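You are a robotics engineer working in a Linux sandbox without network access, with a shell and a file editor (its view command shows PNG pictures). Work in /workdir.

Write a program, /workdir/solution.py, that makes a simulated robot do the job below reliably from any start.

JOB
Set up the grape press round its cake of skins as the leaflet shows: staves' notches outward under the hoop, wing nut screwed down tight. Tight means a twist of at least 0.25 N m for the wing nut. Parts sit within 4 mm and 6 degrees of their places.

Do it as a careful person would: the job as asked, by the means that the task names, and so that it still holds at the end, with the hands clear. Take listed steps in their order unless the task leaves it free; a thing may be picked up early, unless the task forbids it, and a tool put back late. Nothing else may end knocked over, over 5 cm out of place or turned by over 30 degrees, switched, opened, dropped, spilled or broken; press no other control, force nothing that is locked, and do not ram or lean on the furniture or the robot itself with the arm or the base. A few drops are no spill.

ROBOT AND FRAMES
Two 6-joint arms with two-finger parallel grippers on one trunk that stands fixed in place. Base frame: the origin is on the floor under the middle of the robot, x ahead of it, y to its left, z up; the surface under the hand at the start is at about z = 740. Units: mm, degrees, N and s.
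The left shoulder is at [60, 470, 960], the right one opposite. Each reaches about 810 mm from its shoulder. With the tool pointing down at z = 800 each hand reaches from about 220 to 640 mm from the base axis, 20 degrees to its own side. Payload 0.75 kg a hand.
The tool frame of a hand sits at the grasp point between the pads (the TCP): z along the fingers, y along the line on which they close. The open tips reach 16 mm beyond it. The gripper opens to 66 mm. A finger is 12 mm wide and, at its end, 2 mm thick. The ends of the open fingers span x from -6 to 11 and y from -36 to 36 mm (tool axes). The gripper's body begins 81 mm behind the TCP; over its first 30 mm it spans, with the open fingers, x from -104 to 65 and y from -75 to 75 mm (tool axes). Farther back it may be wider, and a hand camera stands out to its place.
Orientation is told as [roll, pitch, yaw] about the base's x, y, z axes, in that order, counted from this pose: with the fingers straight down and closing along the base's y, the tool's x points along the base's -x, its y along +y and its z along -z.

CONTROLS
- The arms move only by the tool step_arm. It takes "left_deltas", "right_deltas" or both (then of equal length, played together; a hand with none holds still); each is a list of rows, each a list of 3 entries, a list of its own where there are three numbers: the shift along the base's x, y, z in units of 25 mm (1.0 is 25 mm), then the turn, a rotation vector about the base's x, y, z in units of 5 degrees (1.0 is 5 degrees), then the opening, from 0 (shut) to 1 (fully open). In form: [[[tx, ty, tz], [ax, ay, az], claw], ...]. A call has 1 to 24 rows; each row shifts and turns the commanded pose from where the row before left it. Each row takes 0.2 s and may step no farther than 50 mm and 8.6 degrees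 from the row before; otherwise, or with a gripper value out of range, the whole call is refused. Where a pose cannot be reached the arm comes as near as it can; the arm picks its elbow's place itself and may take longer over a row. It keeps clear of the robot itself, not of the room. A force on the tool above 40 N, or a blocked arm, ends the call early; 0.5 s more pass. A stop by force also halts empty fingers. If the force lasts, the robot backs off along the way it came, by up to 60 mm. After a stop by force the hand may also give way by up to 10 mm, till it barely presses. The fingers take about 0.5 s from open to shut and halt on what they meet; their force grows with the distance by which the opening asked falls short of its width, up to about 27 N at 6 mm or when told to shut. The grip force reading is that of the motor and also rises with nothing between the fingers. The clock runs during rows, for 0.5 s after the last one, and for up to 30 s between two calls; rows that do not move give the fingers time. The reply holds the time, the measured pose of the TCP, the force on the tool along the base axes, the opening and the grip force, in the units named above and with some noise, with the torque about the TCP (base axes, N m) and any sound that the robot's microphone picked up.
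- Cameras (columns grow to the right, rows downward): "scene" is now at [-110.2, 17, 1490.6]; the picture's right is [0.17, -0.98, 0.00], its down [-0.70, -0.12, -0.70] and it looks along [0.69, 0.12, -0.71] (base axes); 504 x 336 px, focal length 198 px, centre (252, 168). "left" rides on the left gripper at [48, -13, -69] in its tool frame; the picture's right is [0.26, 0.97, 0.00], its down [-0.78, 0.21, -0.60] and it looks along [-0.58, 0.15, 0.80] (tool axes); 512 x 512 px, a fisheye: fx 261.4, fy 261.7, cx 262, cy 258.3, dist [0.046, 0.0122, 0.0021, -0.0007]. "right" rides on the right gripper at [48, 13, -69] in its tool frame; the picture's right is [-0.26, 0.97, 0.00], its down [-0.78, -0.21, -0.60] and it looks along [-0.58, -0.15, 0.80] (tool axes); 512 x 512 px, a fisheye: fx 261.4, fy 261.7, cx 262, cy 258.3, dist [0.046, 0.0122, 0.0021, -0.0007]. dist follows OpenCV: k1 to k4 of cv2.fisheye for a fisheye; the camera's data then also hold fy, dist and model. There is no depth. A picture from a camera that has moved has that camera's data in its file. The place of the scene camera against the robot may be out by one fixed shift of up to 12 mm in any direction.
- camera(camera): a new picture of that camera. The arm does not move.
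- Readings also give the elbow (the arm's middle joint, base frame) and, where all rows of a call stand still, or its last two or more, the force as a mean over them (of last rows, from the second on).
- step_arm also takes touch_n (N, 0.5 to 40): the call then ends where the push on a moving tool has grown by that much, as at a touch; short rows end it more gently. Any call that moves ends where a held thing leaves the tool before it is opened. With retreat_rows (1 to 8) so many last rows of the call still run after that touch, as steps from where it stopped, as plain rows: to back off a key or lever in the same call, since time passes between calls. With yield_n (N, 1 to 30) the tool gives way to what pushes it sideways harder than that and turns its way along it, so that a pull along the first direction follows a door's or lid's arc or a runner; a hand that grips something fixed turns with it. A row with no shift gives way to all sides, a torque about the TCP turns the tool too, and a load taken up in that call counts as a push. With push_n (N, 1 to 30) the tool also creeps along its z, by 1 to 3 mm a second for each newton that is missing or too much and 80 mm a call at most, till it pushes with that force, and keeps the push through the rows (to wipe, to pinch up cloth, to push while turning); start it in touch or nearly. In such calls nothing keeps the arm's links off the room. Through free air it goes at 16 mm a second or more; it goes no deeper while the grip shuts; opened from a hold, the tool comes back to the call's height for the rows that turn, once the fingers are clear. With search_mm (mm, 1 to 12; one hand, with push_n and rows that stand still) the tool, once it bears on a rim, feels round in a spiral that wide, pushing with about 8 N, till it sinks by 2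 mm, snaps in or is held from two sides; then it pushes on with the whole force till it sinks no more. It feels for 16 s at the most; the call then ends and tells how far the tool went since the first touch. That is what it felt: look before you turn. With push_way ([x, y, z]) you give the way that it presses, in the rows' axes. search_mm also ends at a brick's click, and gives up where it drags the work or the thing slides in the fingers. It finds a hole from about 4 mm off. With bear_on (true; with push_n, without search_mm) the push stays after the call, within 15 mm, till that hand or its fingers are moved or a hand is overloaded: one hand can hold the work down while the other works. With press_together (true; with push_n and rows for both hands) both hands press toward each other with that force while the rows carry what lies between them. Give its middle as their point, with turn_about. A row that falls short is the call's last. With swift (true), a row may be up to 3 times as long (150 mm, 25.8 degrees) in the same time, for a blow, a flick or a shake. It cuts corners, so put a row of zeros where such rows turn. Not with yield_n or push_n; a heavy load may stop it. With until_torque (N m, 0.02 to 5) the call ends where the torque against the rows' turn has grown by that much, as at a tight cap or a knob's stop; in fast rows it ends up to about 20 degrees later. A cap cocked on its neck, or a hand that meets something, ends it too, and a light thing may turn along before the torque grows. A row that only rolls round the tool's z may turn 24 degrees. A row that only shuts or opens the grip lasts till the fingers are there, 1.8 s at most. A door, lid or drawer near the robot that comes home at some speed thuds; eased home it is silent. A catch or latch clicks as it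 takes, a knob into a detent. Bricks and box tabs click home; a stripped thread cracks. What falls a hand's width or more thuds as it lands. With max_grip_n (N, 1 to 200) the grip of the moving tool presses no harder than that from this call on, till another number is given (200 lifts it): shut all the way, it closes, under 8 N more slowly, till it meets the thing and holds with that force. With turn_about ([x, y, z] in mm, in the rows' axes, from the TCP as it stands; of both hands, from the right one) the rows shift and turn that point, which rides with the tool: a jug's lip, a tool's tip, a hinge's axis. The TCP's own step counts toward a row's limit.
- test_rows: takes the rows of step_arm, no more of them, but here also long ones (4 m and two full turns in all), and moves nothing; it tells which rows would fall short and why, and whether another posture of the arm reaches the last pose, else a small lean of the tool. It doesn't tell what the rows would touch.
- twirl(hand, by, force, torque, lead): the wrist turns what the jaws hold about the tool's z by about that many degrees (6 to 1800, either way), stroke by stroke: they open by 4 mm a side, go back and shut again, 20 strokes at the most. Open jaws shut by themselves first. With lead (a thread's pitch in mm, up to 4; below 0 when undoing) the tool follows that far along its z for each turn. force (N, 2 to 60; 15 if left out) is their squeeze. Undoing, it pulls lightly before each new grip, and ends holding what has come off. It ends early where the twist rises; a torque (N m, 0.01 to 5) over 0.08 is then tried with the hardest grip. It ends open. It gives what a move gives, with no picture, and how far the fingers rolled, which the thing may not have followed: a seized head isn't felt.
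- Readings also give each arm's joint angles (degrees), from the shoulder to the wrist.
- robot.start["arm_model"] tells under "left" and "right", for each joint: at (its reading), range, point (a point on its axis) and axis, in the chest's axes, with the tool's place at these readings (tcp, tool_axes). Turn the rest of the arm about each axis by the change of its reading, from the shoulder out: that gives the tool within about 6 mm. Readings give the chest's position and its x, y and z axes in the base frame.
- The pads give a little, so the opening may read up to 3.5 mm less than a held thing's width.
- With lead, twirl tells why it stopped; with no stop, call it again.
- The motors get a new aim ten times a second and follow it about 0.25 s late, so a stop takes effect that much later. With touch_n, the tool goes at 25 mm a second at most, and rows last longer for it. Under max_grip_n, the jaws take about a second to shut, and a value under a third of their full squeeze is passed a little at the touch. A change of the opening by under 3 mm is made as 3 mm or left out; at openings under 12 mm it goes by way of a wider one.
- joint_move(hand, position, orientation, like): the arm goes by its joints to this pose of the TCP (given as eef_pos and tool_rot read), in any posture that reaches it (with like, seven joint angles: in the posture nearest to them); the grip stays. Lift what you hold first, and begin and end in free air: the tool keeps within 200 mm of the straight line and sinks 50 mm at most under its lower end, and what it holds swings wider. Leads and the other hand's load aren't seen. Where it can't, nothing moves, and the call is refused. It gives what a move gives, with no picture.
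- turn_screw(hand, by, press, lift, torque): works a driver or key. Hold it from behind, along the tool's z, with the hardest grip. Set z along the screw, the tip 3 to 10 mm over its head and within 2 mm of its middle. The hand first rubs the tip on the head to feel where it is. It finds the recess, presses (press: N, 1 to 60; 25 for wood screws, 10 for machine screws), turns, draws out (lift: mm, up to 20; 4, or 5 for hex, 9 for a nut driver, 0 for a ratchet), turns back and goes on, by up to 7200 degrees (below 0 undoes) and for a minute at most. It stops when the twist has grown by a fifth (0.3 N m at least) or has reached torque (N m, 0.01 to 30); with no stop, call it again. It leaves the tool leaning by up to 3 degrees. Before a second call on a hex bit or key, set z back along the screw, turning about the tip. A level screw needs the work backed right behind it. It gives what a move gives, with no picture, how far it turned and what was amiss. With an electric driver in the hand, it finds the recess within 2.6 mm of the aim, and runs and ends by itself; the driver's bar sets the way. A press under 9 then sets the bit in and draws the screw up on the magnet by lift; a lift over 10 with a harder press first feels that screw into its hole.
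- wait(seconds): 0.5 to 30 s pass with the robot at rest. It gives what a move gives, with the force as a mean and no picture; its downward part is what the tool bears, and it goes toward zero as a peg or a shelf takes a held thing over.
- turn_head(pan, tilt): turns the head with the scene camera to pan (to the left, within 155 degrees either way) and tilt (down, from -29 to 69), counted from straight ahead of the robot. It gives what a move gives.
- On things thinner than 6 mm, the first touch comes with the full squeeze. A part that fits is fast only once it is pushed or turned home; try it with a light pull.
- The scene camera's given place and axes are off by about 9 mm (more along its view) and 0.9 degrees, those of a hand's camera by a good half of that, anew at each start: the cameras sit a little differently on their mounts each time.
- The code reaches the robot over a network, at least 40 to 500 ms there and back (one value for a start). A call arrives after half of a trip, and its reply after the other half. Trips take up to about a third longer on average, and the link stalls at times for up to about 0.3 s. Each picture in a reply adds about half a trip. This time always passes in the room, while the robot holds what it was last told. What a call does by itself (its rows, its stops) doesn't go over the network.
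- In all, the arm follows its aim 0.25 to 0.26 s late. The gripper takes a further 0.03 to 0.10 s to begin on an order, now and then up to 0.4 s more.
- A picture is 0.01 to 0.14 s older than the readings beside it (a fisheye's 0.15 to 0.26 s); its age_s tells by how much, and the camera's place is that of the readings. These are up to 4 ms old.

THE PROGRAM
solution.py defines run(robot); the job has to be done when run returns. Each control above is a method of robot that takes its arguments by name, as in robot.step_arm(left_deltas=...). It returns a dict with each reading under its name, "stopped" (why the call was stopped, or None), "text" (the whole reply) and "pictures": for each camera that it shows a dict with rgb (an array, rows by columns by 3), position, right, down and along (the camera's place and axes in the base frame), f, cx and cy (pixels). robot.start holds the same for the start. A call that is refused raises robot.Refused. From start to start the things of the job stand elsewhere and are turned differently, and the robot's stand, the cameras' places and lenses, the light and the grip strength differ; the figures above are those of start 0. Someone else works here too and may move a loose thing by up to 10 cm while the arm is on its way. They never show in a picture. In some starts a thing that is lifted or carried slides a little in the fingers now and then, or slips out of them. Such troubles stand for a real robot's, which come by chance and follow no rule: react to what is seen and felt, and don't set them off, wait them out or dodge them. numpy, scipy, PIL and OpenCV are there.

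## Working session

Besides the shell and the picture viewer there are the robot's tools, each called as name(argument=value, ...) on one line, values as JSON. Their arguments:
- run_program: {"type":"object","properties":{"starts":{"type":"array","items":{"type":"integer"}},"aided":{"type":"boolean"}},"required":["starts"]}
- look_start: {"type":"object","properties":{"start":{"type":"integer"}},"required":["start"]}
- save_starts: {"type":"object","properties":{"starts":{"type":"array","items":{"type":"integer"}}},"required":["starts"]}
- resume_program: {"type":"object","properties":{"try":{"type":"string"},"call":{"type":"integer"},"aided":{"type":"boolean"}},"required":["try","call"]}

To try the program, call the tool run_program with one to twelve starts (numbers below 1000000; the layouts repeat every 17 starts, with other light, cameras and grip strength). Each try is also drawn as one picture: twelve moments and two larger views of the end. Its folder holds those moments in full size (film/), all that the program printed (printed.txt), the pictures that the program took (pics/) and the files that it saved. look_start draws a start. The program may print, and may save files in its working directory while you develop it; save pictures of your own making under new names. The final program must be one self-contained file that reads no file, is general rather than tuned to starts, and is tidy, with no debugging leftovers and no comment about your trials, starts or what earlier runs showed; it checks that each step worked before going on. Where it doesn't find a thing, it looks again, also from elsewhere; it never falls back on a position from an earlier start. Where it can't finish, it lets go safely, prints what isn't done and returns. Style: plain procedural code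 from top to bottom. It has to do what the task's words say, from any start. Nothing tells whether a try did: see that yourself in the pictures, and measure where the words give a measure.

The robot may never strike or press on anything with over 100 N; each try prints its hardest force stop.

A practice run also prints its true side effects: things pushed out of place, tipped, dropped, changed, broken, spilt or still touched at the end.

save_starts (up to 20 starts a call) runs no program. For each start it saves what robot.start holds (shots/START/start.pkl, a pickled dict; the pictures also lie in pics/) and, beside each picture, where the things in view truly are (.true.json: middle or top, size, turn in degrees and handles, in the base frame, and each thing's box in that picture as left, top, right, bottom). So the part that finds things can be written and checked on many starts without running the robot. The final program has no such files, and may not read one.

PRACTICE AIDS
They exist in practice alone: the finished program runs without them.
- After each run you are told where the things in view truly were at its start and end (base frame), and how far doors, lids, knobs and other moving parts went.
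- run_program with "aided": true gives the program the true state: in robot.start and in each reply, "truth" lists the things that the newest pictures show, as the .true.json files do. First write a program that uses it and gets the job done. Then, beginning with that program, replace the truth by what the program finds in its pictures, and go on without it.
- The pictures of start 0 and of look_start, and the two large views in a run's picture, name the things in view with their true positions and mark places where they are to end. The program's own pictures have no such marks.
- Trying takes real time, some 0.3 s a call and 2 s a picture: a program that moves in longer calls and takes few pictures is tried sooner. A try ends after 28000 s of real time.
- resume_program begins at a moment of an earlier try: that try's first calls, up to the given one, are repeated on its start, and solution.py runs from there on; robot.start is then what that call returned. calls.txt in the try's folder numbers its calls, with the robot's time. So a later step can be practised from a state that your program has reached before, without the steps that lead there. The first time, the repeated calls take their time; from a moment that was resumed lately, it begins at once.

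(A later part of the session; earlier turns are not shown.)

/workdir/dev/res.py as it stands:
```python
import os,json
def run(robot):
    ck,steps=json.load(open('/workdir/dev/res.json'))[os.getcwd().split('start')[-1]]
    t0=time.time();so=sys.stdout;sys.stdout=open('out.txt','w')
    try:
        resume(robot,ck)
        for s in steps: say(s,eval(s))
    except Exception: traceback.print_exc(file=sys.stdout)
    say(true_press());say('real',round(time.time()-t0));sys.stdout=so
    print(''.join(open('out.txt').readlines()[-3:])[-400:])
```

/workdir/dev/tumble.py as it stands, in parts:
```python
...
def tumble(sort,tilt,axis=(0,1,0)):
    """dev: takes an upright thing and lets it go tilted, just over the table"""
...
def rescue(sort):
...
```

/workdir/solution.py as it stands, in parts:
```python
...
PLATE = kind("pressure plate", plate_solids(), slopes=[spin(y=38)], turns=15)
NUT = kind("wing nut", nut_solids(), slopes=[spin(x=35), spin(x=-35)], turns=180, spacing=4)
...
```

```bash
cd /workdir; cat > dev/res.json <<'E'
{"100":["044_start100/ck_stave0.pkl",["tumble(PLATE,125)","rescue(PLATE)","tumble(NUT,125,(1,0,0))","rescue(NUT)"]]}
E
python3 dev/build.py dev/rec.py dev/full.py dev/tumble.py dev/res.py; wc solution.py; cat src/z_run.py
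```

```text
  2859  15744 128783 solution.py


# ------------------------------------------------------------------ the job

def begin(robot):
    world.robot, world.cov, world.things = robot, np.zeros((0, 0)), []
    world.edge_votes, world.table_edge, world.bad_spots = 0, TABLE_AREA[0], []
    world.unseen, world.searched = np.ones(len(CELLS), bool), False
    world.at_work, world.clues, world.lost_at = False, {}, CELLS.mean(0)
    world.dice = np.random.default_rng(0)
    world.arms = [new_arm(side, robot.start) for side in ("left", "right")]
    take_readings(robot.start)
    world.base = new_thing(BASE, pose((450, 0, TABLE)), None, [150, 150, 0.3, 0.1, 0.1, 20])
    world.things.append(world.base)


def free_far_parts(site):
    """Brings nearer the parts that the press would bar once it is built."""
    for _ in range(5):
        complete_stock()
        plan = next(filter(None, (plan_to_free(part, site) for part in loose_parts())), None)
        if plan is None:
            break
        say('free',plan.thing.kind.name,middle_of(plan.thing))#DEV
        pick(plan)
        put_away(plan.arm)


def make_room():
    """Sees to it that the arms reach all parts and slots, if need be by drawing the press near."""
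    site = plan_site()
    for _ in range(4):
        free_far_parts(site)
        left = (inv(where(world.base)) @ site)[:3, 3] * [1, 1, 0]
        if norm(left) < 6:
            break
        say('draw',left,true_press())#DEV
        shove(world.base, 86 * left / norm(left) + 31 * UP, left / norm(left), norm(left))
        look_at_thing(world.base)
    world.site = where(world.base)
    return True


def fit_staves():
    """Fills the slots, the farthest first, and looks whether all the staves still stand."""
    for _ in range(3):
        for seat in sorted(empty_slots(), key=lambda seat: -(where(world.base) @ seat)[0, 3]):
            if not fill(STAVE, [seat]):
                return False
        if all([is_seated(stave, stave.seat) for stave in survey_staves(world.arms)]):
            return True
    return False


def fit_hoop():
    if not fill(HOOP, all_turns(HOOP_SEAT, 180)):
        return False
    straighten_staves()
    return True


def fit_boards():
    return all(fill(BOARD, [seat]) for seat in BOARD_SEATS)


def fit_blocks():
    if not all(fill(BLOCK, all_turns(seat, 180)) for seat in BLOCK_SEATS):
        return False
    centre_blocks(2.0)
    return True


def fit_plate():
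    if not fill(PLATE, all_turns(PLATE_SEAT, 20)):
        return False
    centre_blocks(2.8)
    return True


def fit_nut():
    return fill(NUT, all_turns(NUT_SEAT, 20))


def tighten_nut():
    return screw_down(seated(NUT)[0])


def check_press():
    """Looks whether the blocks, which alone are free to shift, have kept their places."""
    return misfit(survey_blocks()) < 4


def run(robot):
    begin(robot)
    steps = [("finding the press", first_look), ("making room", make_room),
             ("the staves", fit_staves), ("the hoop", fit_hoop), ("the boards", fit_boards),
             ("the blocks", fit_blocks), ("the plate", fit_plate), ("starting the nut", fit_nut),
             ("tightening the nut", tighten_nut), ("keeping the blocks even", check_press)]
    try:
        while steps and steps[0][1]():
            steps.pop(0)
    except robot.Refused as refusal:
        print("The robot refused a move:", refusal)
    for arm in world.arms:
        put_away(arm)
        park(arm)
    print("Not done: " + ", ".join(name for name, _ in steps) if steps else "The press is set up.")
```

resume_program(try="044_start100", call=30, aided=true)

```text
start 100: the program ran to its end; ended at 203 s after 53 calls; force stops 0; side effects: none; picture: runs/048_start100/film.png
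truly, at the start (base frame, mm): press base middle [421.0, -38.0, 840.0], turned -90.0 degrees; oak stave middle [330.0, 113.0, 791.0], turned 177.0 degrees; oak stave middle [434.0, 331.0, 791.0], turned 5.0 degrees; oak stave middle [276.0, -41.0, 791.0], turned -157.0 degrees; oak stave middle [438.0, 132.0, 791.0], turned 15.0 degrees; oak stave middle [415.0, 442.0, 791.0], turned -171.0 degrees; oak stave middle [281.0, 65.0, 791.0], turned -89.0 degrees; oak stave middle [273.0, 418.0, 791.0], turned 101.0 degrees; oak stave middle [562.0, 223.0, 791.0], turned 125.0 degrees; iron hoop middle [284.0, -263.0, 749.0], turned -102.0 degrees; half board middle [445.0, -201.0, 760.0], turned -100.0 degrees; dark block middle [514.0, -444.0, 752.0], turned 83.0 degrees; half board middle [450.0, -302.0, 760.0], turned -93.0 degrees; dark block middle [432.0, -430.0, 752.0], turned -54.0 degrees; pressure plate middle [305.0, -503.0, 750.0], turned -166.0 degrees; wing nut middle [543.0, 313.0, 757.0], turned -152.0 degrees
truly, at the end (base frame, mm): press base middle [421.0, -38.0, 840.0], turned -90.0 degrees; oak stave middle [330.0, 113.0, 791.0], turned 177.0 degrees; oak stave middle [434.0, 331.0, 791.0], turned 5.0 degrees; oak stave middle [276.0, -41.0, 791.0], turned -157.0 degrees; oak stave middle [438.0, 132.0, 791.0], turned 15.0 degrees; oak stave middle [415.0, 442.0, 791.0], turned -171.0 degrees; oak stave middle [281.0, 65.0, 791.0], turned -89.0 degrees; oak stave middle [273.0, 418.0, 791.0], turned 101.0 degrees; oak stave middle [562.0, 223.0, 791.0], turned 125.0 degrees; iron hoop middle [284.0, -263.0, 749.0], turned -102.0 degrees; half board middle [445.0, -201.0, 760.0], turned -100.0 degrees; dark block middle [514.0, -444.0,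 752.0], turned 83.0 degrees; half board middle [450.0, -302.0, 760.0], turned -93.0 degrees; dark block middle [432.0, -430.0, 752.0], turned -54.0 degrees; pressure plate middle [289.0, -279.0, 750.0], turned 151.0 degrees; wing nut middle [543.0, 313.0, 757.0], turned -152.0 degrees
[83 202s] rescue(NUT) True
[83 202s] base [421. -38.] -90.0 est[0.6 7.7]
[83 202s] real 84
```

```bash
cd /workdir; cut -c1-260 runs/048_start100/out.txt | tail -40
```

```text
[30 0s] tumble pressure plate 50 4.8057744932097295
[43 115s]   pick True 33.0 [-0.2  0.4  0.5  1.6  0.3 -1.5]
[52 142s] tumble(PLATE,125) [([580.0, -379.0, 750.0], 35.0, 180)]
[59 155s] state [(array([ 587.7, -371. ,  750.7]), array([-0.1,  0. , -1. ]))] [([580.0, -379.0, 750.0], 35.0, 180)]
[59 155s] plan right 6 [-25.   0.   3.] {'swing': 90, 'tip': -45, 'play': 20, 'cost': 4} 9.8 [-0.6  0.   0.8]
[73 182s]   pick True 6.2 [-0.5 -0.2  0.   0.5 -3.3  0.5]
[73 182s] [([580.0, -383.0, 784.0], 31.0, 137)]
[73 182s] stop [-0.6  0.   0.8]
[79 197s]   before release [ 0.1 -0.4 -1.  -0.2  0.  -0.1] [-2.9  0.6 -0.5]
[83 202s]   set down True [ 294.1 -276.1]
[83 202s] state [(array([ 294.7, -276. ,  750. ]), array([0., 0., 1.]))] [([289.0, -279.0, 750.0], 151.0, 0)]
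[83 202s] rescue(PLATE) True
[83 202s] tumble wing nut 120 inf
[83 202s] tumble(NUT,125,(1,0,0)) None
[83 202s] state [(array([537.4, 325.4, 757. ]), array([-0.,  0.,  1.]))] [([543.0, 313.0, 757.0], -152.0, 0)]
[83 202s] rescue(NUT) True
[83 202s] base [421. -38.] -90.0 est[0.6 7.7]
[83 202s] real 84
```

```bash
cd /workdir; python3 dev/build.py dev/rec.py dev/full.py; (timeout 560 python3 dev/mock.py 3 2>&1 | tail -8 | cut -c1-200) & (timeout 560 python3 dev/mock.py 8 2>&1 | tail -8| cut -c1-200); wait; cat dev/full.py; cat dev/build.py
```

```text
[392 0s] wing nut left 32.2 lean 30.0 way 0 0 22 cost 2.0  [559. 187. 757.]
[406 0s]   aligned [ 0. -0. 14. -0. -0.  0.] [0.2 0.2 0.1] [ 0. -0.  0. -0.  0.  0.]
[407 0s]   pressed [ 0.   0.1 -2.   0.  -0.  -0. ] [0.2 0.2 0.1] [ 0. -0.  0. -0.  0.  0.]
[409 0s]   seated? [ 0. -0.  0.  0.  0.  0.] None
[513 0s]     twist 0.5 150.0 [ 0.2 -0.3  0.4]
[517 0s]   tight right 14 1 -0.4
[527 0s]   blocks [0. 0. 0.] [ 0. -0. -0.]
The press is set up.
[380 0s] wing nut left 32.2 lean 40.0 way 0 0 22 cost 2.9  [593. 170. 757.]
[394 0s]   aligned [-0. -0. 14. -0.  0. -0.] [0.2 0.2 0.1] [ 0.  0. -0.  0.  0.  0.]
[395 0s]   pressed [-0.   0.1 -2.   0.1  0.  -0. ] [0.2 0.2 0.1] [ 0.  0. -0.  0.  0.  0.]
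[397 0s]   seated? [-0.  0.  0.  0.  0.  0.] None
[501 0s]     twist 0.5 150.0 [ 0.2 -0.3  0.4]
[505 0s]   tight right 18 1 -0.4
[515 0s]   blocks [ 0.  0. -0.] [ 0.  0. -0.]
The press is set up.
import traceback
_run,_fill,_pick,_set_down=run,fill,pick,set_down
def pick(plan):
    ok=_pick(plan);say('  pick',ok,plan.arm.width,gap(plan.arm.held.frame@plan.grip.tool) if plan.arm.held else '');return ok
def set_down(arm,spot):
    ok=_set_down(arm,spot);say('  set down',ok,spot[:2,3]);return ok
def fill(sort,seats):
    save(sort.name.split()[-1]+str(sum(t.parent is world.base for t in things_of(sort))))
    ok=_fill(sort,seats)
    if not ok: say('FAILED',sort.name)
    return ok
def run(robot):
    robot=Recorder(robot);robot.prev=None;t0=time.time();so=sys.stdout;sys.stdout=open('out.txt','w')
    try: _run(robot)
    except Exception: traceback.print_exc(file=sys.stdout)
    say(true_press());say('real',round(time.time()-t0),'cpu',round(time.process_time()));sys.stdout=so
    print(''.join(open('out.txt').readlines()[-3:])[-500:])
"""python3 dev/build.py [extra.py ...]: joins src/*.py (+ dev extras) into solution.py"""
import glob,sys
def source(extras=()):
    s=''.join(open(f).read() for f in sorted(glob.glob('/workdir/src/*.py'))+list(extras))
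    return s if extras else ''.join(l for l in s.splitlines(True) if not l.rstrip().endswith('#DEV'))
if __name__=='__main__':
    head="import os; os.environ['OPENBLAS_NUM_THREADS']='1'\n" if sys.argv[1:] else ''
    open('/workdir/solution.py','w').write(head+source(sys.argv[1:]))
```

run_program(starts=[105,106,107,108,109,110,111,112,113,114,115,116], aided=true)

```text
start 105: the program ran to its end; ended at 1768 s after 865 calls; force stops 0; side effects: none; picture: runs/049_start105/film.png
truly, at the start (base frame, mm): press base middle [474.0, -26.0, 840.0], turned -89.0 degrees; oak stave middle [488.0, 141.0, 791.0], turned 60.0 degrees; oak stave middle [324.0, -63.0, 791.0], turned -15.0 degrees; oak stave middle [484.0, 201.0, 791.0], turned -40.0 degrees; oak stave middle [304.0, 12.0, 791.0], turned 0.0 degrees; oak stave middle [490.0, 331.0, 791.0], turned -16.0 degrees; oak stave middle [527.0, 259.0, 791.0], turned 78.0 degrees; oak stave middle [316.0, 383.0, 791.0], turned 26.0 degrees; oak stave middle [391.0, 395.0, 791.0], turned 51.0 degrees; iron hoop middle [309.0, -257.0, 749.0], turned -94.0 degrees; half board middle [531.0, -184.0, 760.0], turned -102.0 degrees; dark block middle [534.0, -461.0, 752.0], turned -2.0 degrees; half board middle [482.0, -293.0, 760.0], turned 112.0 degrees; dark block middle [341.0, -489.0, 752.0], turned -40.0 degrees; pressure plate middle [434.0, -392.0, 750.0], turned -3.0 degrees; wing nut middle [593.0, 170.0, 757.0], turned -76.0 degrees
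truly, at the end (base frame, mm): press base middle [474.0, -28.0, 840.0], turned -90.0 degrees; oak stave middle [474.0, 33.0, 817.0], turned 90.0 degrees; oak stave middle [474.0, -88.0, 817.0], turned -90.0 degrees; oak stave middle [431.0, 16.0, 817.0], turned 135.0 degrees; oak stave middle [431.0, -71.0, 817.0], turned -135.0 degrees; oak stave middle [413.0, -27.0, 817.0], turned -180.0 degrees; iron hoop middle [474.0, -29.0, 855.0], turned 90.0 degrees; half board middle [474.0, -55.0, 860.0], turned -89.0 degrees; dark block middle [452.0, -27.0, 888.0], turned 90.0 degrees; half board middle [475.0, 1.0, 860.0], turned 91.0 degrees; dark block middle [494.0, -26.0, 888.0], turned -88.0 degrees; pressure plate middle [475.0, -28.0, 910.0], turned -43.0 degrees; wing nut middle [474.0, -28.0, 937.0], turned -73.0 degrees; stave holder middle [382.0, 238.0, 749.0], turned -90.0 degrees
The press is set up.
[865 1768s] base [474. -28.] -90.0 est[5.6 1.2] 61/0 61/0 60/0 62/0 61/0 62/0 61/0 61/0 hoop(0.0,-1.0,115,0,0) board(0.0,-27.0,120,1,0) block(-22.0,1.0,148,0,0) board(1.0,29.0,120,1,0) block(20.0,2.0,148,2,0) plate(1.0,0.0,170,-43,0) nut(0.0,0.0,197,17,0)
[865 1768s] real 2180 cpu 243

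start 106: the program ran to its end; ended at 1275 s after 694 calls; force stops 1, the hardest at 40 N; side effects: none; picture: runs/049_start106/film.png
truly, at the start (base frame, mm): press base middle [500.0, -39.0, 840.0], turned 79.0 degrees; oak stave middle [323.0, 92.0, 791.0], turned -154.0 degrees; oak stave middle [400.0, 113.0, 791.0], turned 60.0 degrees; oak stave middle [519.0, 334.0, 791.0], turned -25.0 degrees; oak stave middle [411.0, 438.0, 791.0], turned -169.0 degrees; oak stave middle [452.0, 367.0, 791.0], turned 86.0 degrees; oak stave middle [511.0, 216.0, 791.0], turned 175.0 degrees; oak stave middle [319.0, 388.0, 791.0], turned 159.0 degrees; oak stave middle [648.0, 126.0, 791.0], turned 63.0 degrees; iron hoop middle [385.0, -287.0, 749.0], turned -87.0 degrees; half board middle [606.0, -224.0, 760.0], turned -86.0 degrees; dark block middle [505.0, -333.0, 752.0], turned 87.0 degrees; half board middle [614.0, -323.0, 760.0], turned -67.0 degrees; dark block middle [599.0, -432.0, 752.0], turned -138.0 degrees; pressure plate middle [423.0, -488.0, 750.0], turned -9.0 degrees; wing nut middle [619.0, 194.0, 757.0], turned -107.0 degrees
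truly, at the end (base frame, mm): press base middle [500.0, -39.0, 840.0], turned 79.0 degrees; oak stave middle [560.0, -50.0, 817.0], turned -11.0 degrees; oak stave middle [534.0, -89.0, 817.0], turned -56.0 degrees; oak stave middle [550.0, -5.0, 817.0], turned 34.0 degrees; oak stave middle [488.0, -99.0, 817.0], turned -101.0 degrees; oak stave middle [450.0, -74.0, 817.0], turned -145.0 degrees; oak stave middle [465.0, 11.0, 817.0], turned 124.0 degrees; oak stave middle [511.0, 21.0, 817.0], turned 80.0 degrees; oak stave middle [440.0, -28.0, 817.0], turned 169.0 degrees; iron hoop middle [501.0, -39.0, 855.0], turned -101.0 degrees; half board middle [352.0, -145.0, 760.0], turned 60.0 degrees; dark block middle [505.0, -333.0, 752.0], turned 87.0 degrees; half board middle [353.0, -264.0, 760.0], turned 41.0 degrees; dark block middle [599.0, -432.0, 752.0], turned -138.0 degrees; pressure plate middle [423.0, -488.0, 750.0], turned -9.0 degrees; wing nut middle [619.0, 194.0, 757.0], turned -107.0 degrees
Not done: the boards, the blocks, the plate, starting the nut, tightening the nut, keeping the blocks even
[694 1275s] base [500. -39.] 79.0 est[ 3.3 -4.8] 61/0 60/0 60/0 61/0 61/0 61/0 61/0 61/0 hoop(1.0,0.2,115,0,0)
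[694 1275s] real 1684 cpu 262

start 107: the program ran to its end; ended at 1843 s after 963 calls; force stops 0; side effects: none; picture: runs/049_start107/film.png
truly, at the start (base frame, mm): press base middle [522.0, 55.0, 840.0], turned 180.0 degrees; oak stave middle [310.0, 68.0, 791.0], turned -6.0 degrees; oak stave middle [376.0, 120.0, 791.0], turned 149.0 degrees; oak stave middle [464.0, 202.0, 791.0], turned 3.0 degrees; oak stave middle [639.0, 426.0, 791.0], turned -11.0 degrees; oak stave middle [438.0, 486.0, 791.0], turned -106.0 degrees; oak stave middle [540.0, 269.0, 791.0], turned -149.0 degrees; oak stave middle [571.0, 347.0, 791.0], turned -33.0 degrees; oak stave middle [639.0, 361.0, 791.0], turned -120.0 degrees; iron hoop middle [388.0, -176.0, 749.0], turned -112.0 degrees; half board middle [571.0, -115.0, 760.0], turned -92.0 degrees; dark block middle [577.0, -426.0, 752.0], turned 72.0 degrees; half board middle [585.0, -233.0, 760.0], turned -101.0 degrees; dark block middle [415.0, -403.0, 752.0], turned 95.0 degrees; pressure plate middle [328.0, -352.0, 750.0], turned 8.0 degrees; wing nut middle [607.0, 250.0, 757.0], turned 160.0 degrees
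truly, at the end (base frame, mm): press base middle [522.0, 55.0, 840.0], turned 180.0 degrees; oak stave middle [566.0, 97.0, 817.0], turned 45.0 degrees; oak stave middle [461.0, 55.0, 817.0], turned 180.0 degrees; oak stave middle [480.0, 99.0, 817.0], turned 135.0 degrees; oak stave middle [522.0, -6.0, 817.0], turned -90.0 degrees; oak stave middle [523.0, 116.0, 817.0], turned 90.0 degrees; oak stave middle [479.0, 12.0, 817.0], turned -135.0 degrees; iron hoop middle [523.0, 55.0, 855.0], turned -90.0 degrees; half board middle [521.0, 28.0, 860.0], turned -90.0 degrees; dark block middle [501.0, 53.0, 888.0], turned 89.0 degrees; half board middle [522.0, 81.0, 860.0], turned 90.0 degrees; dark block middle [544.0, 52.0, 888.0], turned 90.0 degrees; pressure plate middle [523.0, 54.0, 910.0], turned -77.0 degrees; wing nut middle [522.0, 55.0, 937.0], turned 127.0 degrees; stave holder middle [433.0, 338.0, 749.0], turned -90.0 degrees
The press is set up.
[963 1843s] base [522.  55.] 180.0 est[1.6 2.5] 61/0 61/0 62/0 61/0 61/0 61/0 61/0 61/0 hoop(1.0,0.0,115,0,0) board(-1.0,-27.0,120,0,0) block(-21.0,-2.0,148,-1,0) board(0.0,26.0,120,0,0) block(22.0,-3.0,148,0,0) plate(1.0,-1.0,170,13,0) nut(0.0,0.0,197,37,0)
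[963 1843s] real 2217 cpu 248

start 108: the program ran to its end; ended at 2304 s after 1047 calls; force stops 0; side effects: none; picture: runs/049_start108/film.png
truly, at the start (base frame, mm): press base middle [474.0, -84.0, 840.0], turned -92.0 degrees; oak stave middle [543.0, 133.0, 791.0], turned -8.0 degrees; oak stave middle [585.0, 94.0, 791.0], turned 31.0 degrees; oak stave middle [648.0, 112.0, 791.0], turned 65.0 degrees; oak stave middle [535.0, 263.0, 791.0], turned -160.0 degrees; oak stave middle [364.0, 361.0, 791.0], turned -176.0 degrees; oak stave middle [335.0, -104.0, 791.0], turned 146.0 degrees; oak stave middle [644.0, -39.0, 791.0], turned 52.0 degrees; oak stave middle [582.0, 339.0, 791.0], turned -10.0 degrees; iron hoop middle [380.0, -343.0, 749.0], turned -87.0 degrees; half board middle [594.0, -246.0, 760.0], turned -74.0 degrees; dark block middle [635.0, -395.0, 752.0], turned -62.0 degrees; half board middle [527.0, -359.0, 760.0], turned 70.0 degrees; dark block middle [721.0, -521.0, 752.0], turned 103.0 degrees; pressure plate middle [397.0, -578.0, 750.0], turned 134.0 degrees; wing nut middle [623.0, -111.0, 757.0], turned -115.0 degrees
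truly, at the end (base frame, mm): press base middle [474.0, -84.0, 840.0], turned -92.0 degrees; oak stave middle [433.0, -39.0, 817.0], turned 133.0 degrees; oak stave middle [429.0, -126.0, 817.0], turned -137.0 degrees; oak stave middle [413.0, -81.0, 817.0], turned 178.0 degrees; oak stave middle [472.0, -145.0, 817.0], turned -92.0 degrees; oak stave middle [477.0, -23.0, 817.0], turned 88.0 degrees; iron hoop middle [473.0, -84.0, 855.0], turned 89.0 degrees; half board middle [473.0, -110.0, 860.0], turned -92.0 degrees; dark block middle [497.0, -85.0, 888.0], turned 88.0 degrees; half board middle [475.0, -55.0, 860.0], turned 87.0 degrees; dark block middle [454.0, -82.0, 888.0], turned -93.0 degrees; pressure plate middle [474.0, -84.0, 910.0], turned 135.0 degrees; wing nut middle [474.0, -84.0, 937.0], turned -156.0 degrees
The press is set up.
[1047 2304s] base [474. -84.] -92.0 est[-2.1  3.3] 61/0 62/0 61/0 61/0 61/0 61/0 61/0 61/0 hoop(-1.0,-0.0,115,1,0) board(-0.1,-26.0,120,0,0) block(23.0,-0.2,148,0,0) board(-0.0,29.0,120,-1,0) block(-20.1,1.3,148,-1,0) plate(0.0,0.0,170,-43,0) nut(0.0,0.0,197,26,0)
[1047 2304s] real 2692 cpu 362

start 109: the program ran to its end; ended at 1878 s after 898 calls; force stops 0; side effects: none; picture: runs/049_start109/film.png
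truly, at the start (base frame, mm): press base middle [499.0, -86.0, 840.0], turned 3.0 degrees; oak stave middle [395.0, 110.0, 796.0], turned -90.0 degrees; oak stave middle [314.0, 225.0, 791.0], turned 179.0 degrees; oak stave middle [574.0, 195.0, 791.0], turned -170.0 degrees; oak stave middle [490.0, 355.0, 791.0], turned 41.0 degrees; oak stave middle [537.0, 178.0, 791.0], turned 23.0 degrees; oak stave middle [563.0, 249.0, 791.0], turned 112.0 degrees; oak stave middle [556.0, 110.0, 791.0], turned -155.0 degrees; oak stave middle [509.0, 53.0, 791.0], turned 103.0 degrees; iron hoop middle [389.0, -303.0, 749.0], turned -93.0 degrees; half board middle [590.0, -271.0, 760.0], turned -102.0 degrees; dark block middle [553.0, -356.0, 752.0], turned -178.0 degrees; half board middle [650.0, -380.0, 760.0], turned 176.0 degrees; dark block middle [559.0, -539.0, 752.0], turned -40.0 degrees; pressure plate middle [345.0, -531.0, 750.0], turned 20.0 degrees; wing nut middle [618.0, 223.0, 757.0], turned -95.0 degrees
truly, at the end (base frame, mm): press base middle [499.0, -86.0, 840.0], turned 3.0 degrees; oak stave middle [540.0, -41.0, 817.0], turned 48.0 degrees; oak stave middle [438.0, -89.0, 817.0], turned -177.0 degrees; oak stave middle [502.0, -147.0, 817.0], turned -87.0 degrees; oak stave middle [454.0, -45.0, 817.0], turned 138.0 degrees; oak stave middle [458.0, -131.0, 817.0], turned -132.0 degrees; oak stave middle [496.0, -25.0, 817.0], turned 93.0 degrees; iron hoop middle [500.0, -86.0, 855.0], turned 93.0 degrees; half board middle [502.0, -114.0, 860.0], turned -87.0 degrees; dark block middle [477.0, -88.0, 888.0], turned -87.0 degrees; half board middle [497.0, -57.0, 860.0], turned 92.0 degrees; dark block middle [521.0, -85.0, 888.0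], turned 92.0 degrees; pressure plate middle [500.0, -86.0, 910.0], turned 1.0 degrees; wing nut middle [499.0, -86.0, 937.0], turned -88.0 degrees
The press is set up.
[898 1878s] base [499. -86.] 3.0 est[ 7.1 -1.9] 61/0 61/0 61/0 61/0 61/0 61/0 61/0 61/0 hoop(1.0,-0.1,115,0,0) board(1.5,-28.1,120,0,0) block(-22.1,-0.8,148,0,0) board(-0.5,29.1,120,-1,0) block(22.0,-0.2,148,-1,0) plate(1.0,-0.1,170,-2,0) nut(0.0,0.0,197,-1,0)
[898 1878s] real 2202 cpu 221

start 110: the program ran to its end; ended at 2208 s after 944 calls; force stops 0; side effects: none; picture: runs/049_start110/film.png
truly, at the start (base frame, mm): press base middle [415.0, -8.0, 840.0], turned -2.0 degrees; oak stave middle [493.0, 144.0, 791.0], turned 164.0 degrees; oak stave middle [610.0, 355.0, 791.0], turned 127.0 degrees; oak stave middle [474.0, 359.0, 791.0], turned 117.0 degrees; oak stave middle [591.0, 257.0, 791.0], turned -44.0 degrees; oak stave middle [594.0, -4.0, 791.0], turned -8.0 degrees; oak stave middle [383.0, 149.0, 791.0], turned 178.0 degrees; oak stave middle [596.0, 86.0, 791.0], turned -123.0 degrees; oak stave middle [445.0, 158.0, 791.0], turned -71.0 degrees; iron hoop middle [332.0, -238.0, 749.0], turned 90.0 degrees; half board middle [567.0, -100.0, 760.0], turned 175.0 degrees; dark block middle [612.0, -352.0, 752.0], turned 116.0 degrees; half board middle [512.0, -300.0, 760.0], turned -11.0 degrees; dark block middle [486.0, -445.0, 752.0], turned -9.0 degrees; pressure plate middle [312.0, -405.0, 750.0], turned -7.0 degrees; wing nut middle [559.0, 187.0, 757.0], turned 102.0 degrees
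truly, at the end (base frame, mm): press base middle [415.0, -9.0, 840.0], turned -3.0 degrees; oak stave middle [412.0, -70.0, 817.0], turned -93.0 degrees; oak stave middle [374.0, 36.0, 817.0], turned 132.0 degrees; oak stave middle [354.0, -6.0, 817.0], turned 177.0 degrees; oak stave middle [418.0, 52.0, 817.0], turned 87.0 degrees; oak stave middle [370.0, -51.0, 817.0], turned -138.0 degrees; oak stave middle [456.0, -54.0, 817.0], turned -48.0 degrees; iron hoop middle [414.0, -9.0, 855.0], turned -93.0 degrees; half board middle [412.0, -36.0, 860.0], turned -93.0 degrees; dark block middle [435.0, -11.0, 888.0], turned -92.0 degrees; half board middle [415.0, 18.0, 860.0], turned 87.0 degrees; dark block middle [395.0, -7.0, 888.0], turned 87.0 degrees; pressure plate middle [414.0, -9.0, 910.0], turned -51.0 degrees; wing nut middle [415.0, -9.0, 937.0], turned 104.0 degrees; stave holder middle [382.0, 288.0, 749.0], turned -90.0 degrees
The press is set up.
[944 2208s] base [415.  -9.] -3.0 est[ 0.2 -2.3] 61/0 61/0 61/0 61/0 61/0 61/0 62/0 61/0 hoop(-1.0,-0.1,115,0,0) board(-1.6,-27.1,120,0,0) block(20.1,-1.0,148,1,0) board(-1.4,27.0,120,0,0) block(-20.1,1.0,148,0,0) plate(-1.0,-0.1,170,42,0) nut(0.0,0.0,197,17,0)
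[944 2208s] real 2616 cpu 316

start 111: the program ran to its end; ended at 2213 s after 941 calls; force stops 0; side effects: none; picture: runs/049_start111/film.png
truly, at the start (base frame, mm): press base middle [535.0, 10.0, 840.0], turned -90.0 degrees; oak stave middle [381.0, -36.0, 791.0], turned 15.0 degrees; oak stave middle [474.0, 492.0, 791.0], turned 49.0 degrees; oak stave middle [445.0, 314.0, 796.0], turned -90.0 degrees; oak stave middle [621.0, 434.0, 791.0], turned 83.0 degrees; oak stave middle [675.0, 30.0, 791.0], turned 97.0 degrees; oak stave middle [391.0, 79.0, 791.0], turned 176.0 degrees; oak stave middle [358.0, 151.0, 791.0], turned -166.0 degrees; oak stave middle [511.0, 438.0, 791.0], turned 0.0 degrees; iron hoop middle [419.0, -254.0, 749.0], turned -83.0 degrees; half board middle [595.0, -170.0, 760.0], turned 86.0 degrees; dark block middle [685.0, -262.0, 752.0], turned 134.0 degrees; half board middle [568.0, -305.0, 760.0], turned 90.0 degrees; dark block middle [655.0, -421.0, 752.0], turned 38.0 degrees; pressure plate middle [401.0, -412.0, 750.0], turned 20.0 degrees; wing nut middle [623.0, 272.0, 757.0], turned -58.0 degrees
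truly, at the end (base frame, mm): press base middle [505.0, -19.0, 840.0], turned -89.0 degrees; oak stave middle [461.0, 23.0, 817.0], turned 136.0 degrees; oak stave middle [444.0, -20.0, 817.0], turned -179.0 degrees; oak stave middle [463.0, -63.0, 817.0], turned -134.0 degrees; oak stave middle [506.0, -80.0, 817.0], turned -88.0 degrees; oak stave middle [503.0, 42.0, 817.0], turned 91.0 degrees; iron hoop middle [504.0, -19.0, 855.0], turned -89.0 degrees; half board middle [505.0, -46.0, 860.0], turned -88.0 degrees; dark block middle [483.0, -20.0, 888.0], turned -88.0 degrees; half board middle [503.0, 9.0, 860.0], turned 91.0 degrees; dark block middle [526.0, -19.0, 888.0], turned 92.0 degrees; pressure plate middle [504.0, -19.0, 910.0], turned 137.0 degrees; wing nut middle [505.0, -19.0, 937.0], turned -50.0 degrees; stave holder middle [482.0, 288.0, 749.0], turned -90.0 degrees
The press is set up.
[941 2213s] base [505. -19.] -89.0 est[-3.5  3.2] 61/0 61/0 61/0 61/0 61/0 61/0 61/0 61/0 hoop(-1.0,0.0,115,0,0) board(-0.5,-27.0,120,1,0) block(-22.0,-0.6,148,1,0) board(-1.5,28.0,120,0,0) block(21.0,-0.4,148,1,0) plate(-1.0,0.0,170,-44,0) nut(0.0,0.0,197,39,0)
[941 2213s] real 2548 cpu 306

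start 112: the program ran to its end; ended at 1816 s after 919 calls; force stops 6, the hardest at 56 N; side effects: none; picture: runs/049_start112/film.png
truly, at the start (base frame, mm): press base middle [483.0, 46.0, 840.0], turned -170.0 degrees; oak stave middle [242.0, 374.0, 746.0], turned 4.0 degrees; oak stave middle [315.0, 32.0, 791.0], turned -85.0 degrees; oak stave middle [439.0, 460.0, 791.0], turned 95.0 degrees; oak stave middle [323.0, 434.0, 791.0], turned -77.0 degrees; oak stave middle [512.0, 400.0, 791.0], turned -155.0 degrees; oak stave middle [655.0, 226.0, 791.0], turned -158.0 degrees; oak stave middle [525.0, 194.0, 791.0], turned -69.0 degrees; oak stave middle [490.0, 245.0, 791.0], turned 154.0 degrees; iron hoop middle [312.0, -224.0, 749.0], turned -94.0 degrees; half board middle [513.0, -165.0, 760.0], turned 1.0 degrees; dark block middle [535.0, -481.0, 752.0], turned -7.0 degrees; half board middle [506.0, -320.0, 760.0], turned 86.0 degrees; dark block middle [302.0, -371.0, 752.0], turned -21.0 degrees; pressure plate middle [311.0, -478.0, 750.0], turned 179.0 degrees; wing nut middle [543.0, 267.0, 757.0], turned 74.0 degrees
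truly, at the end (base frame, mm): press base middle [493.0, 40.0, 840.0], turned -168.0 degrees; oak stave middle [433.0, 27.0, 817.0], turned -168.0 degrees; oak stave middle [541.0, 8.0, 817.0], turned -33.0 degrees; oak stave middle [480.0, 99.0, 817.0], turned 102.0 degrees; oak stave middle [443.0, 70.0, 818.0], turned 147.0 degrees; oak stave middle [552.0, 52.0, 817.0], turned 12.0 degrees; oak stave middle [459.0, -11.0, 817.0], turned -124.0 degrees; oak stave middle [505.0, -20.0, 817.0], turned -78.0 degrees; oak stave middle [525.0, 89.0, 817.0], turned 57.0 degrees; iron hoop middle [505.0, 63.0, 847.0], turned 133.0 degrees; half board middle [326.0, -60.0, 760.0], turned 61.0 degrees; dark block middle [535.0, -481.0, 752.0], turned -7.0 degrees; half board middle [326.0, 91.0, 760.0], turned -21.0 degrees; dark block middle [302.0, -371.0, 752.0], turned -21.0 degrees; pressure plate middle [311.0, -478.0, 750.0], turned 179.0 degrees; wing nut middle [543.0, 267.0, 757.0], turned 74.0 degrees
Not done: the boards, the blocks, the plate, starting the nut, tightening the nut, keeping the blocks even
[919 1816s] base [493.  40.] -168.0 est[0.7 0.8] 61/0 58/4 60/1 58/5 60/0 61/0 61/0 59/3 hoop(16.5,20.0,107,31,42)
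[919 1816s] real 2247 cpu 350

start 113: the program ran to its end; ended at 1834 s after 811 calls; force stops 0; side effects: none; picture: runs/049_start113/film.png
truly, at the start (base frame, mm): press base middle [435.0, -90.0, 840.0], turned -90.0 degrees; oak stave middle [414.0, 342.0, 791.0], turned 42.0 degrees; oak stave middle [247.0, 6.0, 791.0], turned -85.0 degrees; oak stave middle [269.0, -87.0, 791.0], turned 107.0 degrees; oak stave middle [254.0, 327.0, 791.0], turned -132.0 degrees; oak stave middle [583.0, 178.0, 791.0], turned -128.0 degrees; oak stave middle [514.0, 373.0, 791.0], turned 112.0 degrees; oak stave middle [292.0, -12.0, 791.0], turned 169.0 degrees; oak stave middle [579.0, -59.0, 791.0], turned 1.0 degrees; iron hoop middle [328.0, -322.0, 749.0], turned -85.0 degrees; half board middle [547.0, -271.0, 760.0], turned 79.0 degrees; dark block middle [462.0, -503.0, 752.0], turned -44.0 degrees; half board middle [533.0, -374.0, 760.0], turned -78.0 degrees; dark block middle [634.0, -515.0, 752.0], turned -128.0 degrees; pressure plate middle [342.0, -540.0, 750.0], turned -52.0 degrees; wing nut middle [500.0, 84.0, 757.0], turned 81.0 degrees
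truly, at the end (base frame, mm): press base middle [435.0, -90.0, 840.0], turned -90.0 degrees; oak stave middle [478.0, -47.0, 817.0], turned 45.0 degrees; oak stave middle [374.0, -90.0, 817.0], turned 180.0 degrees; oak stave middle [392.0, -133.0, 817.0], turned -135.0 degrees; oak stave middle [392.0, -47.0, 817.0], turned 135.0 degrees; oak stave middle [435.0, -29.0, 817.0], turned 90.0 degrees; oak stave middle [435.0, -151.0, 817.0], turned -90.0 degrees; iron hoop middle [434.0, -89.0, 855.0], turned 90.0 degrees; half board middle [435.0, -62.0, 860.0], turned 91.0 degrees; dark block middle [415.0, -90.0, 888.0], turned -90.0 degrees; half board middle [436.0, -117.0, 860.0], turned -89.0 degrees; dark block middle [457.0, -90.0, 888.0], turned -89.0 degrees; pressure plate middle [435.0, -90.0, 910.0], turned -103.0 degrees; wing nut middle [435.0, -90.0, 937.0], turned 104.0 degrees; stave holder middle [383.0, 188.0, 749.0], turned -90.0 degrees
The press is set up.
[811 1834s] base [435. -90.] -90.0 est[ 0.3 -4.3] 61/0 61/0 61/0 61/0 61/0 61/0 61/0 61/0 hoop(-1.0,1.0,115,0,0) board(0.0,28.0,120,1,0) block(-20.0,0.0,148,0,0) board(1.0,-27.0,120,1,0) block(22.0,0.0,148,1,0) plate(0.0,0.0,170,-13,0) nut(0.0,0.0,197,14,0)
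[811 1834s] real 2106 cpu 193

start 114: the program ran to its end; ended at 1921 s after 894 calls; force stops 0; side effects: none; picture: runs/049_start114/film.png
truly, at the start (base frame, mm): press base middle [461.0, -22.0, 840.0], turned -98.0 degrees; oak stave middle [311.0, 18.0, 791.0], turned -76.0 degrees; oak stave middle [645.0, 313.0, 791.0], turned -72.0 degrees; oak stave middle [577.0, 336.0, 791.0], turned 58.0 degrees; oak stave middle [397.0, 381.0, 791.0], turned 104.0 degrees; oak stave middle [623.0, 63.0, 791.0], turned -160.0 degrees; oak stave middle [303.0, 270.0, 791.0], turned -11.0 degrees; oak stave middle [587.0, 119.0, 791.0], turned 100.0 degrees; oak stave middle [456.0, 371.0, 791.0], turned 135.0 degrees; iron hoop middle [362.0, -254.0, 749.0], turned -100.0 degrees; half board middle [548.0, -197.0, 760.0], turned -75.0 degrees; dark block middle [724.0, -363.0, 752.0], turned -113.0 degrees; half board middle [527.0, -336.0, 760.0], turned 29.0 degrees; dark block middle [635.0, -537.0, 752.0], turned 86.0 degrees; pressure plate middle [381.0, -441.0, 750.0], turned 18.0 degrees; wing nut middle [571.0, 237.0, 757.0], turned 73.0 degrees
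truly, at the end (base frame, mm): press base middle [462.0, -22.0, 840.0], turned -98.0 degrees; oak stave middle [413.0, -59.0, 817.0], turned -143.0 degrees; oak stave middle [401.0, -14.0, 817.0], turned 172.0 degrees; oak stave middle [453.0, -83.0, 817.0], turned -98.0 degrees; oak stave middle [425.0, 27.0, 817.0], turned 127.0 degrees; oak stave middle [470.0, 38.0, 817.0], turned 82.0 degrees; iron hoop middle [461.0, -23.0, 855.0], turned 82.0 degrees; half board middle [457.0, -48.0, 860.0], turned -97.0 degrees; dark block middle [441.0, -19.0, 888.0], turned -97.0 degrees; half board middle [464.0, 5.0, 860.0], turned 83.0 degrees; dark block middle [483.0, -25.0, 888.0], turned -98.0 degrees; pressure plate middle [462.0, -22.0, 910.0], turned 148.0 degrees; wing nut middle [462.0, -22.0, 937.0], turned 120.0 degrees; stave holder middle [432.0, 238.0, 749.0], turned -90.0 degrees
The press is set up.
[894 1921s] base [462. -22.] -98.0 est[ 3.  -0.5] 61/0 61/0 62/0 60/0 62/0 61/0 61/0 61/0 hoop(-0.9,-1.1,115,0,0) board(-1.3,-26.4,120,1,0) block(-21.2,0.0,148,1,0) board(-1.8,27.0,120,1,0) block(21.2,-0.0,148,0,0) plate(0.0,0.0,170,-24,0) nut(0.0,0.0,197,38,0)
[894 1921s] real 2275 cpu 247

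start 115: the program ran to its end; ended at 1661 s after 759 calls; force stops 0; side effects: none; picture: runs/049_start115/film.png
truly, at the start (base frame, mm): press base middle [474.0, -107.0, 840.0], turned -1.0 degrees; oak stave middle [461.0, 38.0, 791.0], turned -23.0 degrees; oak stave middle [334.0, -86.0, 791.0], turned 89.0 degrees; oak stave middle [602.0, 261.0, 791.0], turned -139.0 degrees; oak stave middle [522.0, 261.0, 791.0], turned -127.0 degrees; oak stave middle [540.0, 307.0, 791.0], turned -116.0 degrees; oak stave middle [410.0, 44.0, 791.0], turned 20.0 degrees; oak stave middle [508.0, 184.0, 791.0], turned 117.0 degrees; oak stave middle [332.0, 26.0, 791.0], turned -112.0 degrees; iron hoop middle [351.0, -335.0, 749.0], turned -85.0 degrees; half board middle [506.0, -262.0, 760.0], turned -85.0 degrees; dark block middle [629.0, -372.0, 752.0], turned -105.0 degrees; half board middle [513.0, -385.0, 760.0], turned -75.0 degrees; dark block middle [620.0, -525.0, 752.0], turned -58.0 degrees; pressure plate middle [425.0, -526.0, 750.0], turned 26.0 degrees; wing nut middle [567.0, 48.0, 757.0], turned 73.0 degrees
truly, at the end (base frame, mm): press base middle [474.0, -107.0, 840.0], turned -1.0 degrees; oak stave middle [475.0, -46.0, 817.0], turned 90.0 degrees; oak stave middle [430.0, -150.0, 817.0], turned -136.0 degrees; oak stave middle [432.0, -63.0, 817.0], turned 134.0 degrees; oak stave middle [413.0, -106.0, 817.0], turned 179.0 degrees; oak stave middle [473.0, -168.0, 817.0], turned -91.0 degrees; oak stave middle [517.0, -150.0, 817.0], turned -46.0 degrees; iron hoop middle [474.0, -108.0, 855.0], turned 90.0 degrees; half board middle [474.0, -80.0, 860.0], turned 89.0 degrees; dark block middle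 [454.0, -105.0, 888.0], turned -91.0 degrees; half board middle [473.0, -134.0, 860.0], turned -91.0 degrees; dark block middle [495.0, -106.0, 888.0], turned 89.0 degrees; pressure plate middle [473.0, -107.0, 910.0], turned -170.0 degrees; wing nut middle [474.0, -107.0, 937.0], turned 26.0 degrees; stave holder middle [383.0, 188.0, 749.0], turned -90.0 degrees
The press is set up.
[759 1661s] base [ 474. -107.] -1.0 est[-0.9 -0.9] 61/0 61/0 62/0 61/0 61/0 61/0 62/0 61/0 hoop(0.0,-1.0,115,1,0) board(-0.5,27.0,120,0,0) block(-20.0,1.7,148,0,0) board(-0.5,-27.0,120,0,0) block(21.0,1.4,148,0,0) plate(-1.0,-0.0,170,11,0) nut(0.0,0.0,197,27,0)
[759 1661s] real 1958 cpu 209

start 116: the program ran to its end; ended at 3505 s after 1100 calls; force stops 0; side effects: press stave on the floor; picture: runs/049_start116/film.png
truly, at the start (base frame, mm): press base middle [508.0, -42.0, 840.0], turned -87.0 degrees; oak stave middle [372.0, 64.0, 791.0], turned -13.0 degrees; oak stave middle [311.0, 304.0, 791.0], turned -163.0 degrees; oak stave middle [319.0, 93.0, 791.0], turned -155.0 degrees; oak stave middle [483.0, 410.0, 791.0], turned 131.0 degrees; oak stave middle [581.0, 103.0, 791.0], turned -84.0 degrees; oak stave middle [361.0, -21.0, 791.0], turned -50.0 degrees; oak stave middle [464.0, 107.0, 791.0], turned 108.0 degrees; oak stave middle [578.0, 193.0, 791.0], turned -35.0 degrees; iron hoop middle [381.0, -278.0, 749.0], turned -94.0 degrees; half board middle [601.0, -222.0, 760.0], turned -92.0 degrees; dark block middle [606.0, -418.0, 752.0], turned 43.0 degrees; half board middle [647.0, -318.0, 760.0], turned 108.0 degrees; dark block middle [485.0, -463.0, 752.0], turned -16.0 degrees; pressure plate middle [372.0, -448.0, 750.0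], turned 80.0 degrees; wing nut middle [571.0, 265.0, 757.0], turned 22.0 degrees
truly, at the end (base frame, mm): press base middle [508.0, -42.0, 840.0], turned -87.0 degrees; oak stave middle [553.0, -83.0, 817.0], turned -42.0 degrees; oak stave middle [467.0, -88.0, 817.0], turned -132.0 degrees; oak stave middle [511.0, -103.0, 817.0], turned -87.0 degrees; oak stave middle [549.0, 3.0, 817.0], turned 48.0 degrees; oak stave middle [462.0, -2.0, 817.0], turned 138.0 degrees; oak stave middle [569.0, -39.0, 817.0], turned 4.0 degrees; oak stave middle [504.0, 18.0, 817.0], turned 93.0 degrees; oak stave middle [329.0, 172.0, 6.0], turned 150.0 degrees; iron hoop middle [381.0, -278.0, 749.0], turned -94.0 degrees; half board middle [601.0, -222.0, 760.0], turned -92.0 degrees; dark block middle [606.0, -418.0, 752.0], turned 43.0 degrees; half board middle [647.0, -318.0, 760.0], turned 108.0 degrees; dark block middle [485.0, -463.0, 752.0], turned -16.0 degrees; pressure plate middle [372.0, -448.0, 750.0], turned 80.0 degrees; wing nut middle [571.0, 265.0, 757.0], turned 22.0 degrees
Not done: the staves, the hoop, the boards, the blocks, the plate, starting the nut, tightening the nut, keeping the blocks even
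[1100 3505s] base [508. -42.] -87.0 est[  1.2 -11.6] 61/0 62/0 61/0 61/0 61/0 61/0 60/0
[1100 3505s] real 3522 cpu 973
```

```bash
cd /workdir; cp -r src tmp/src_049; cut -c1-220 runs/049_start106/out.txt | awk '/iron hoop/{f=1} f' | head -90
```

```text
(no output)
```

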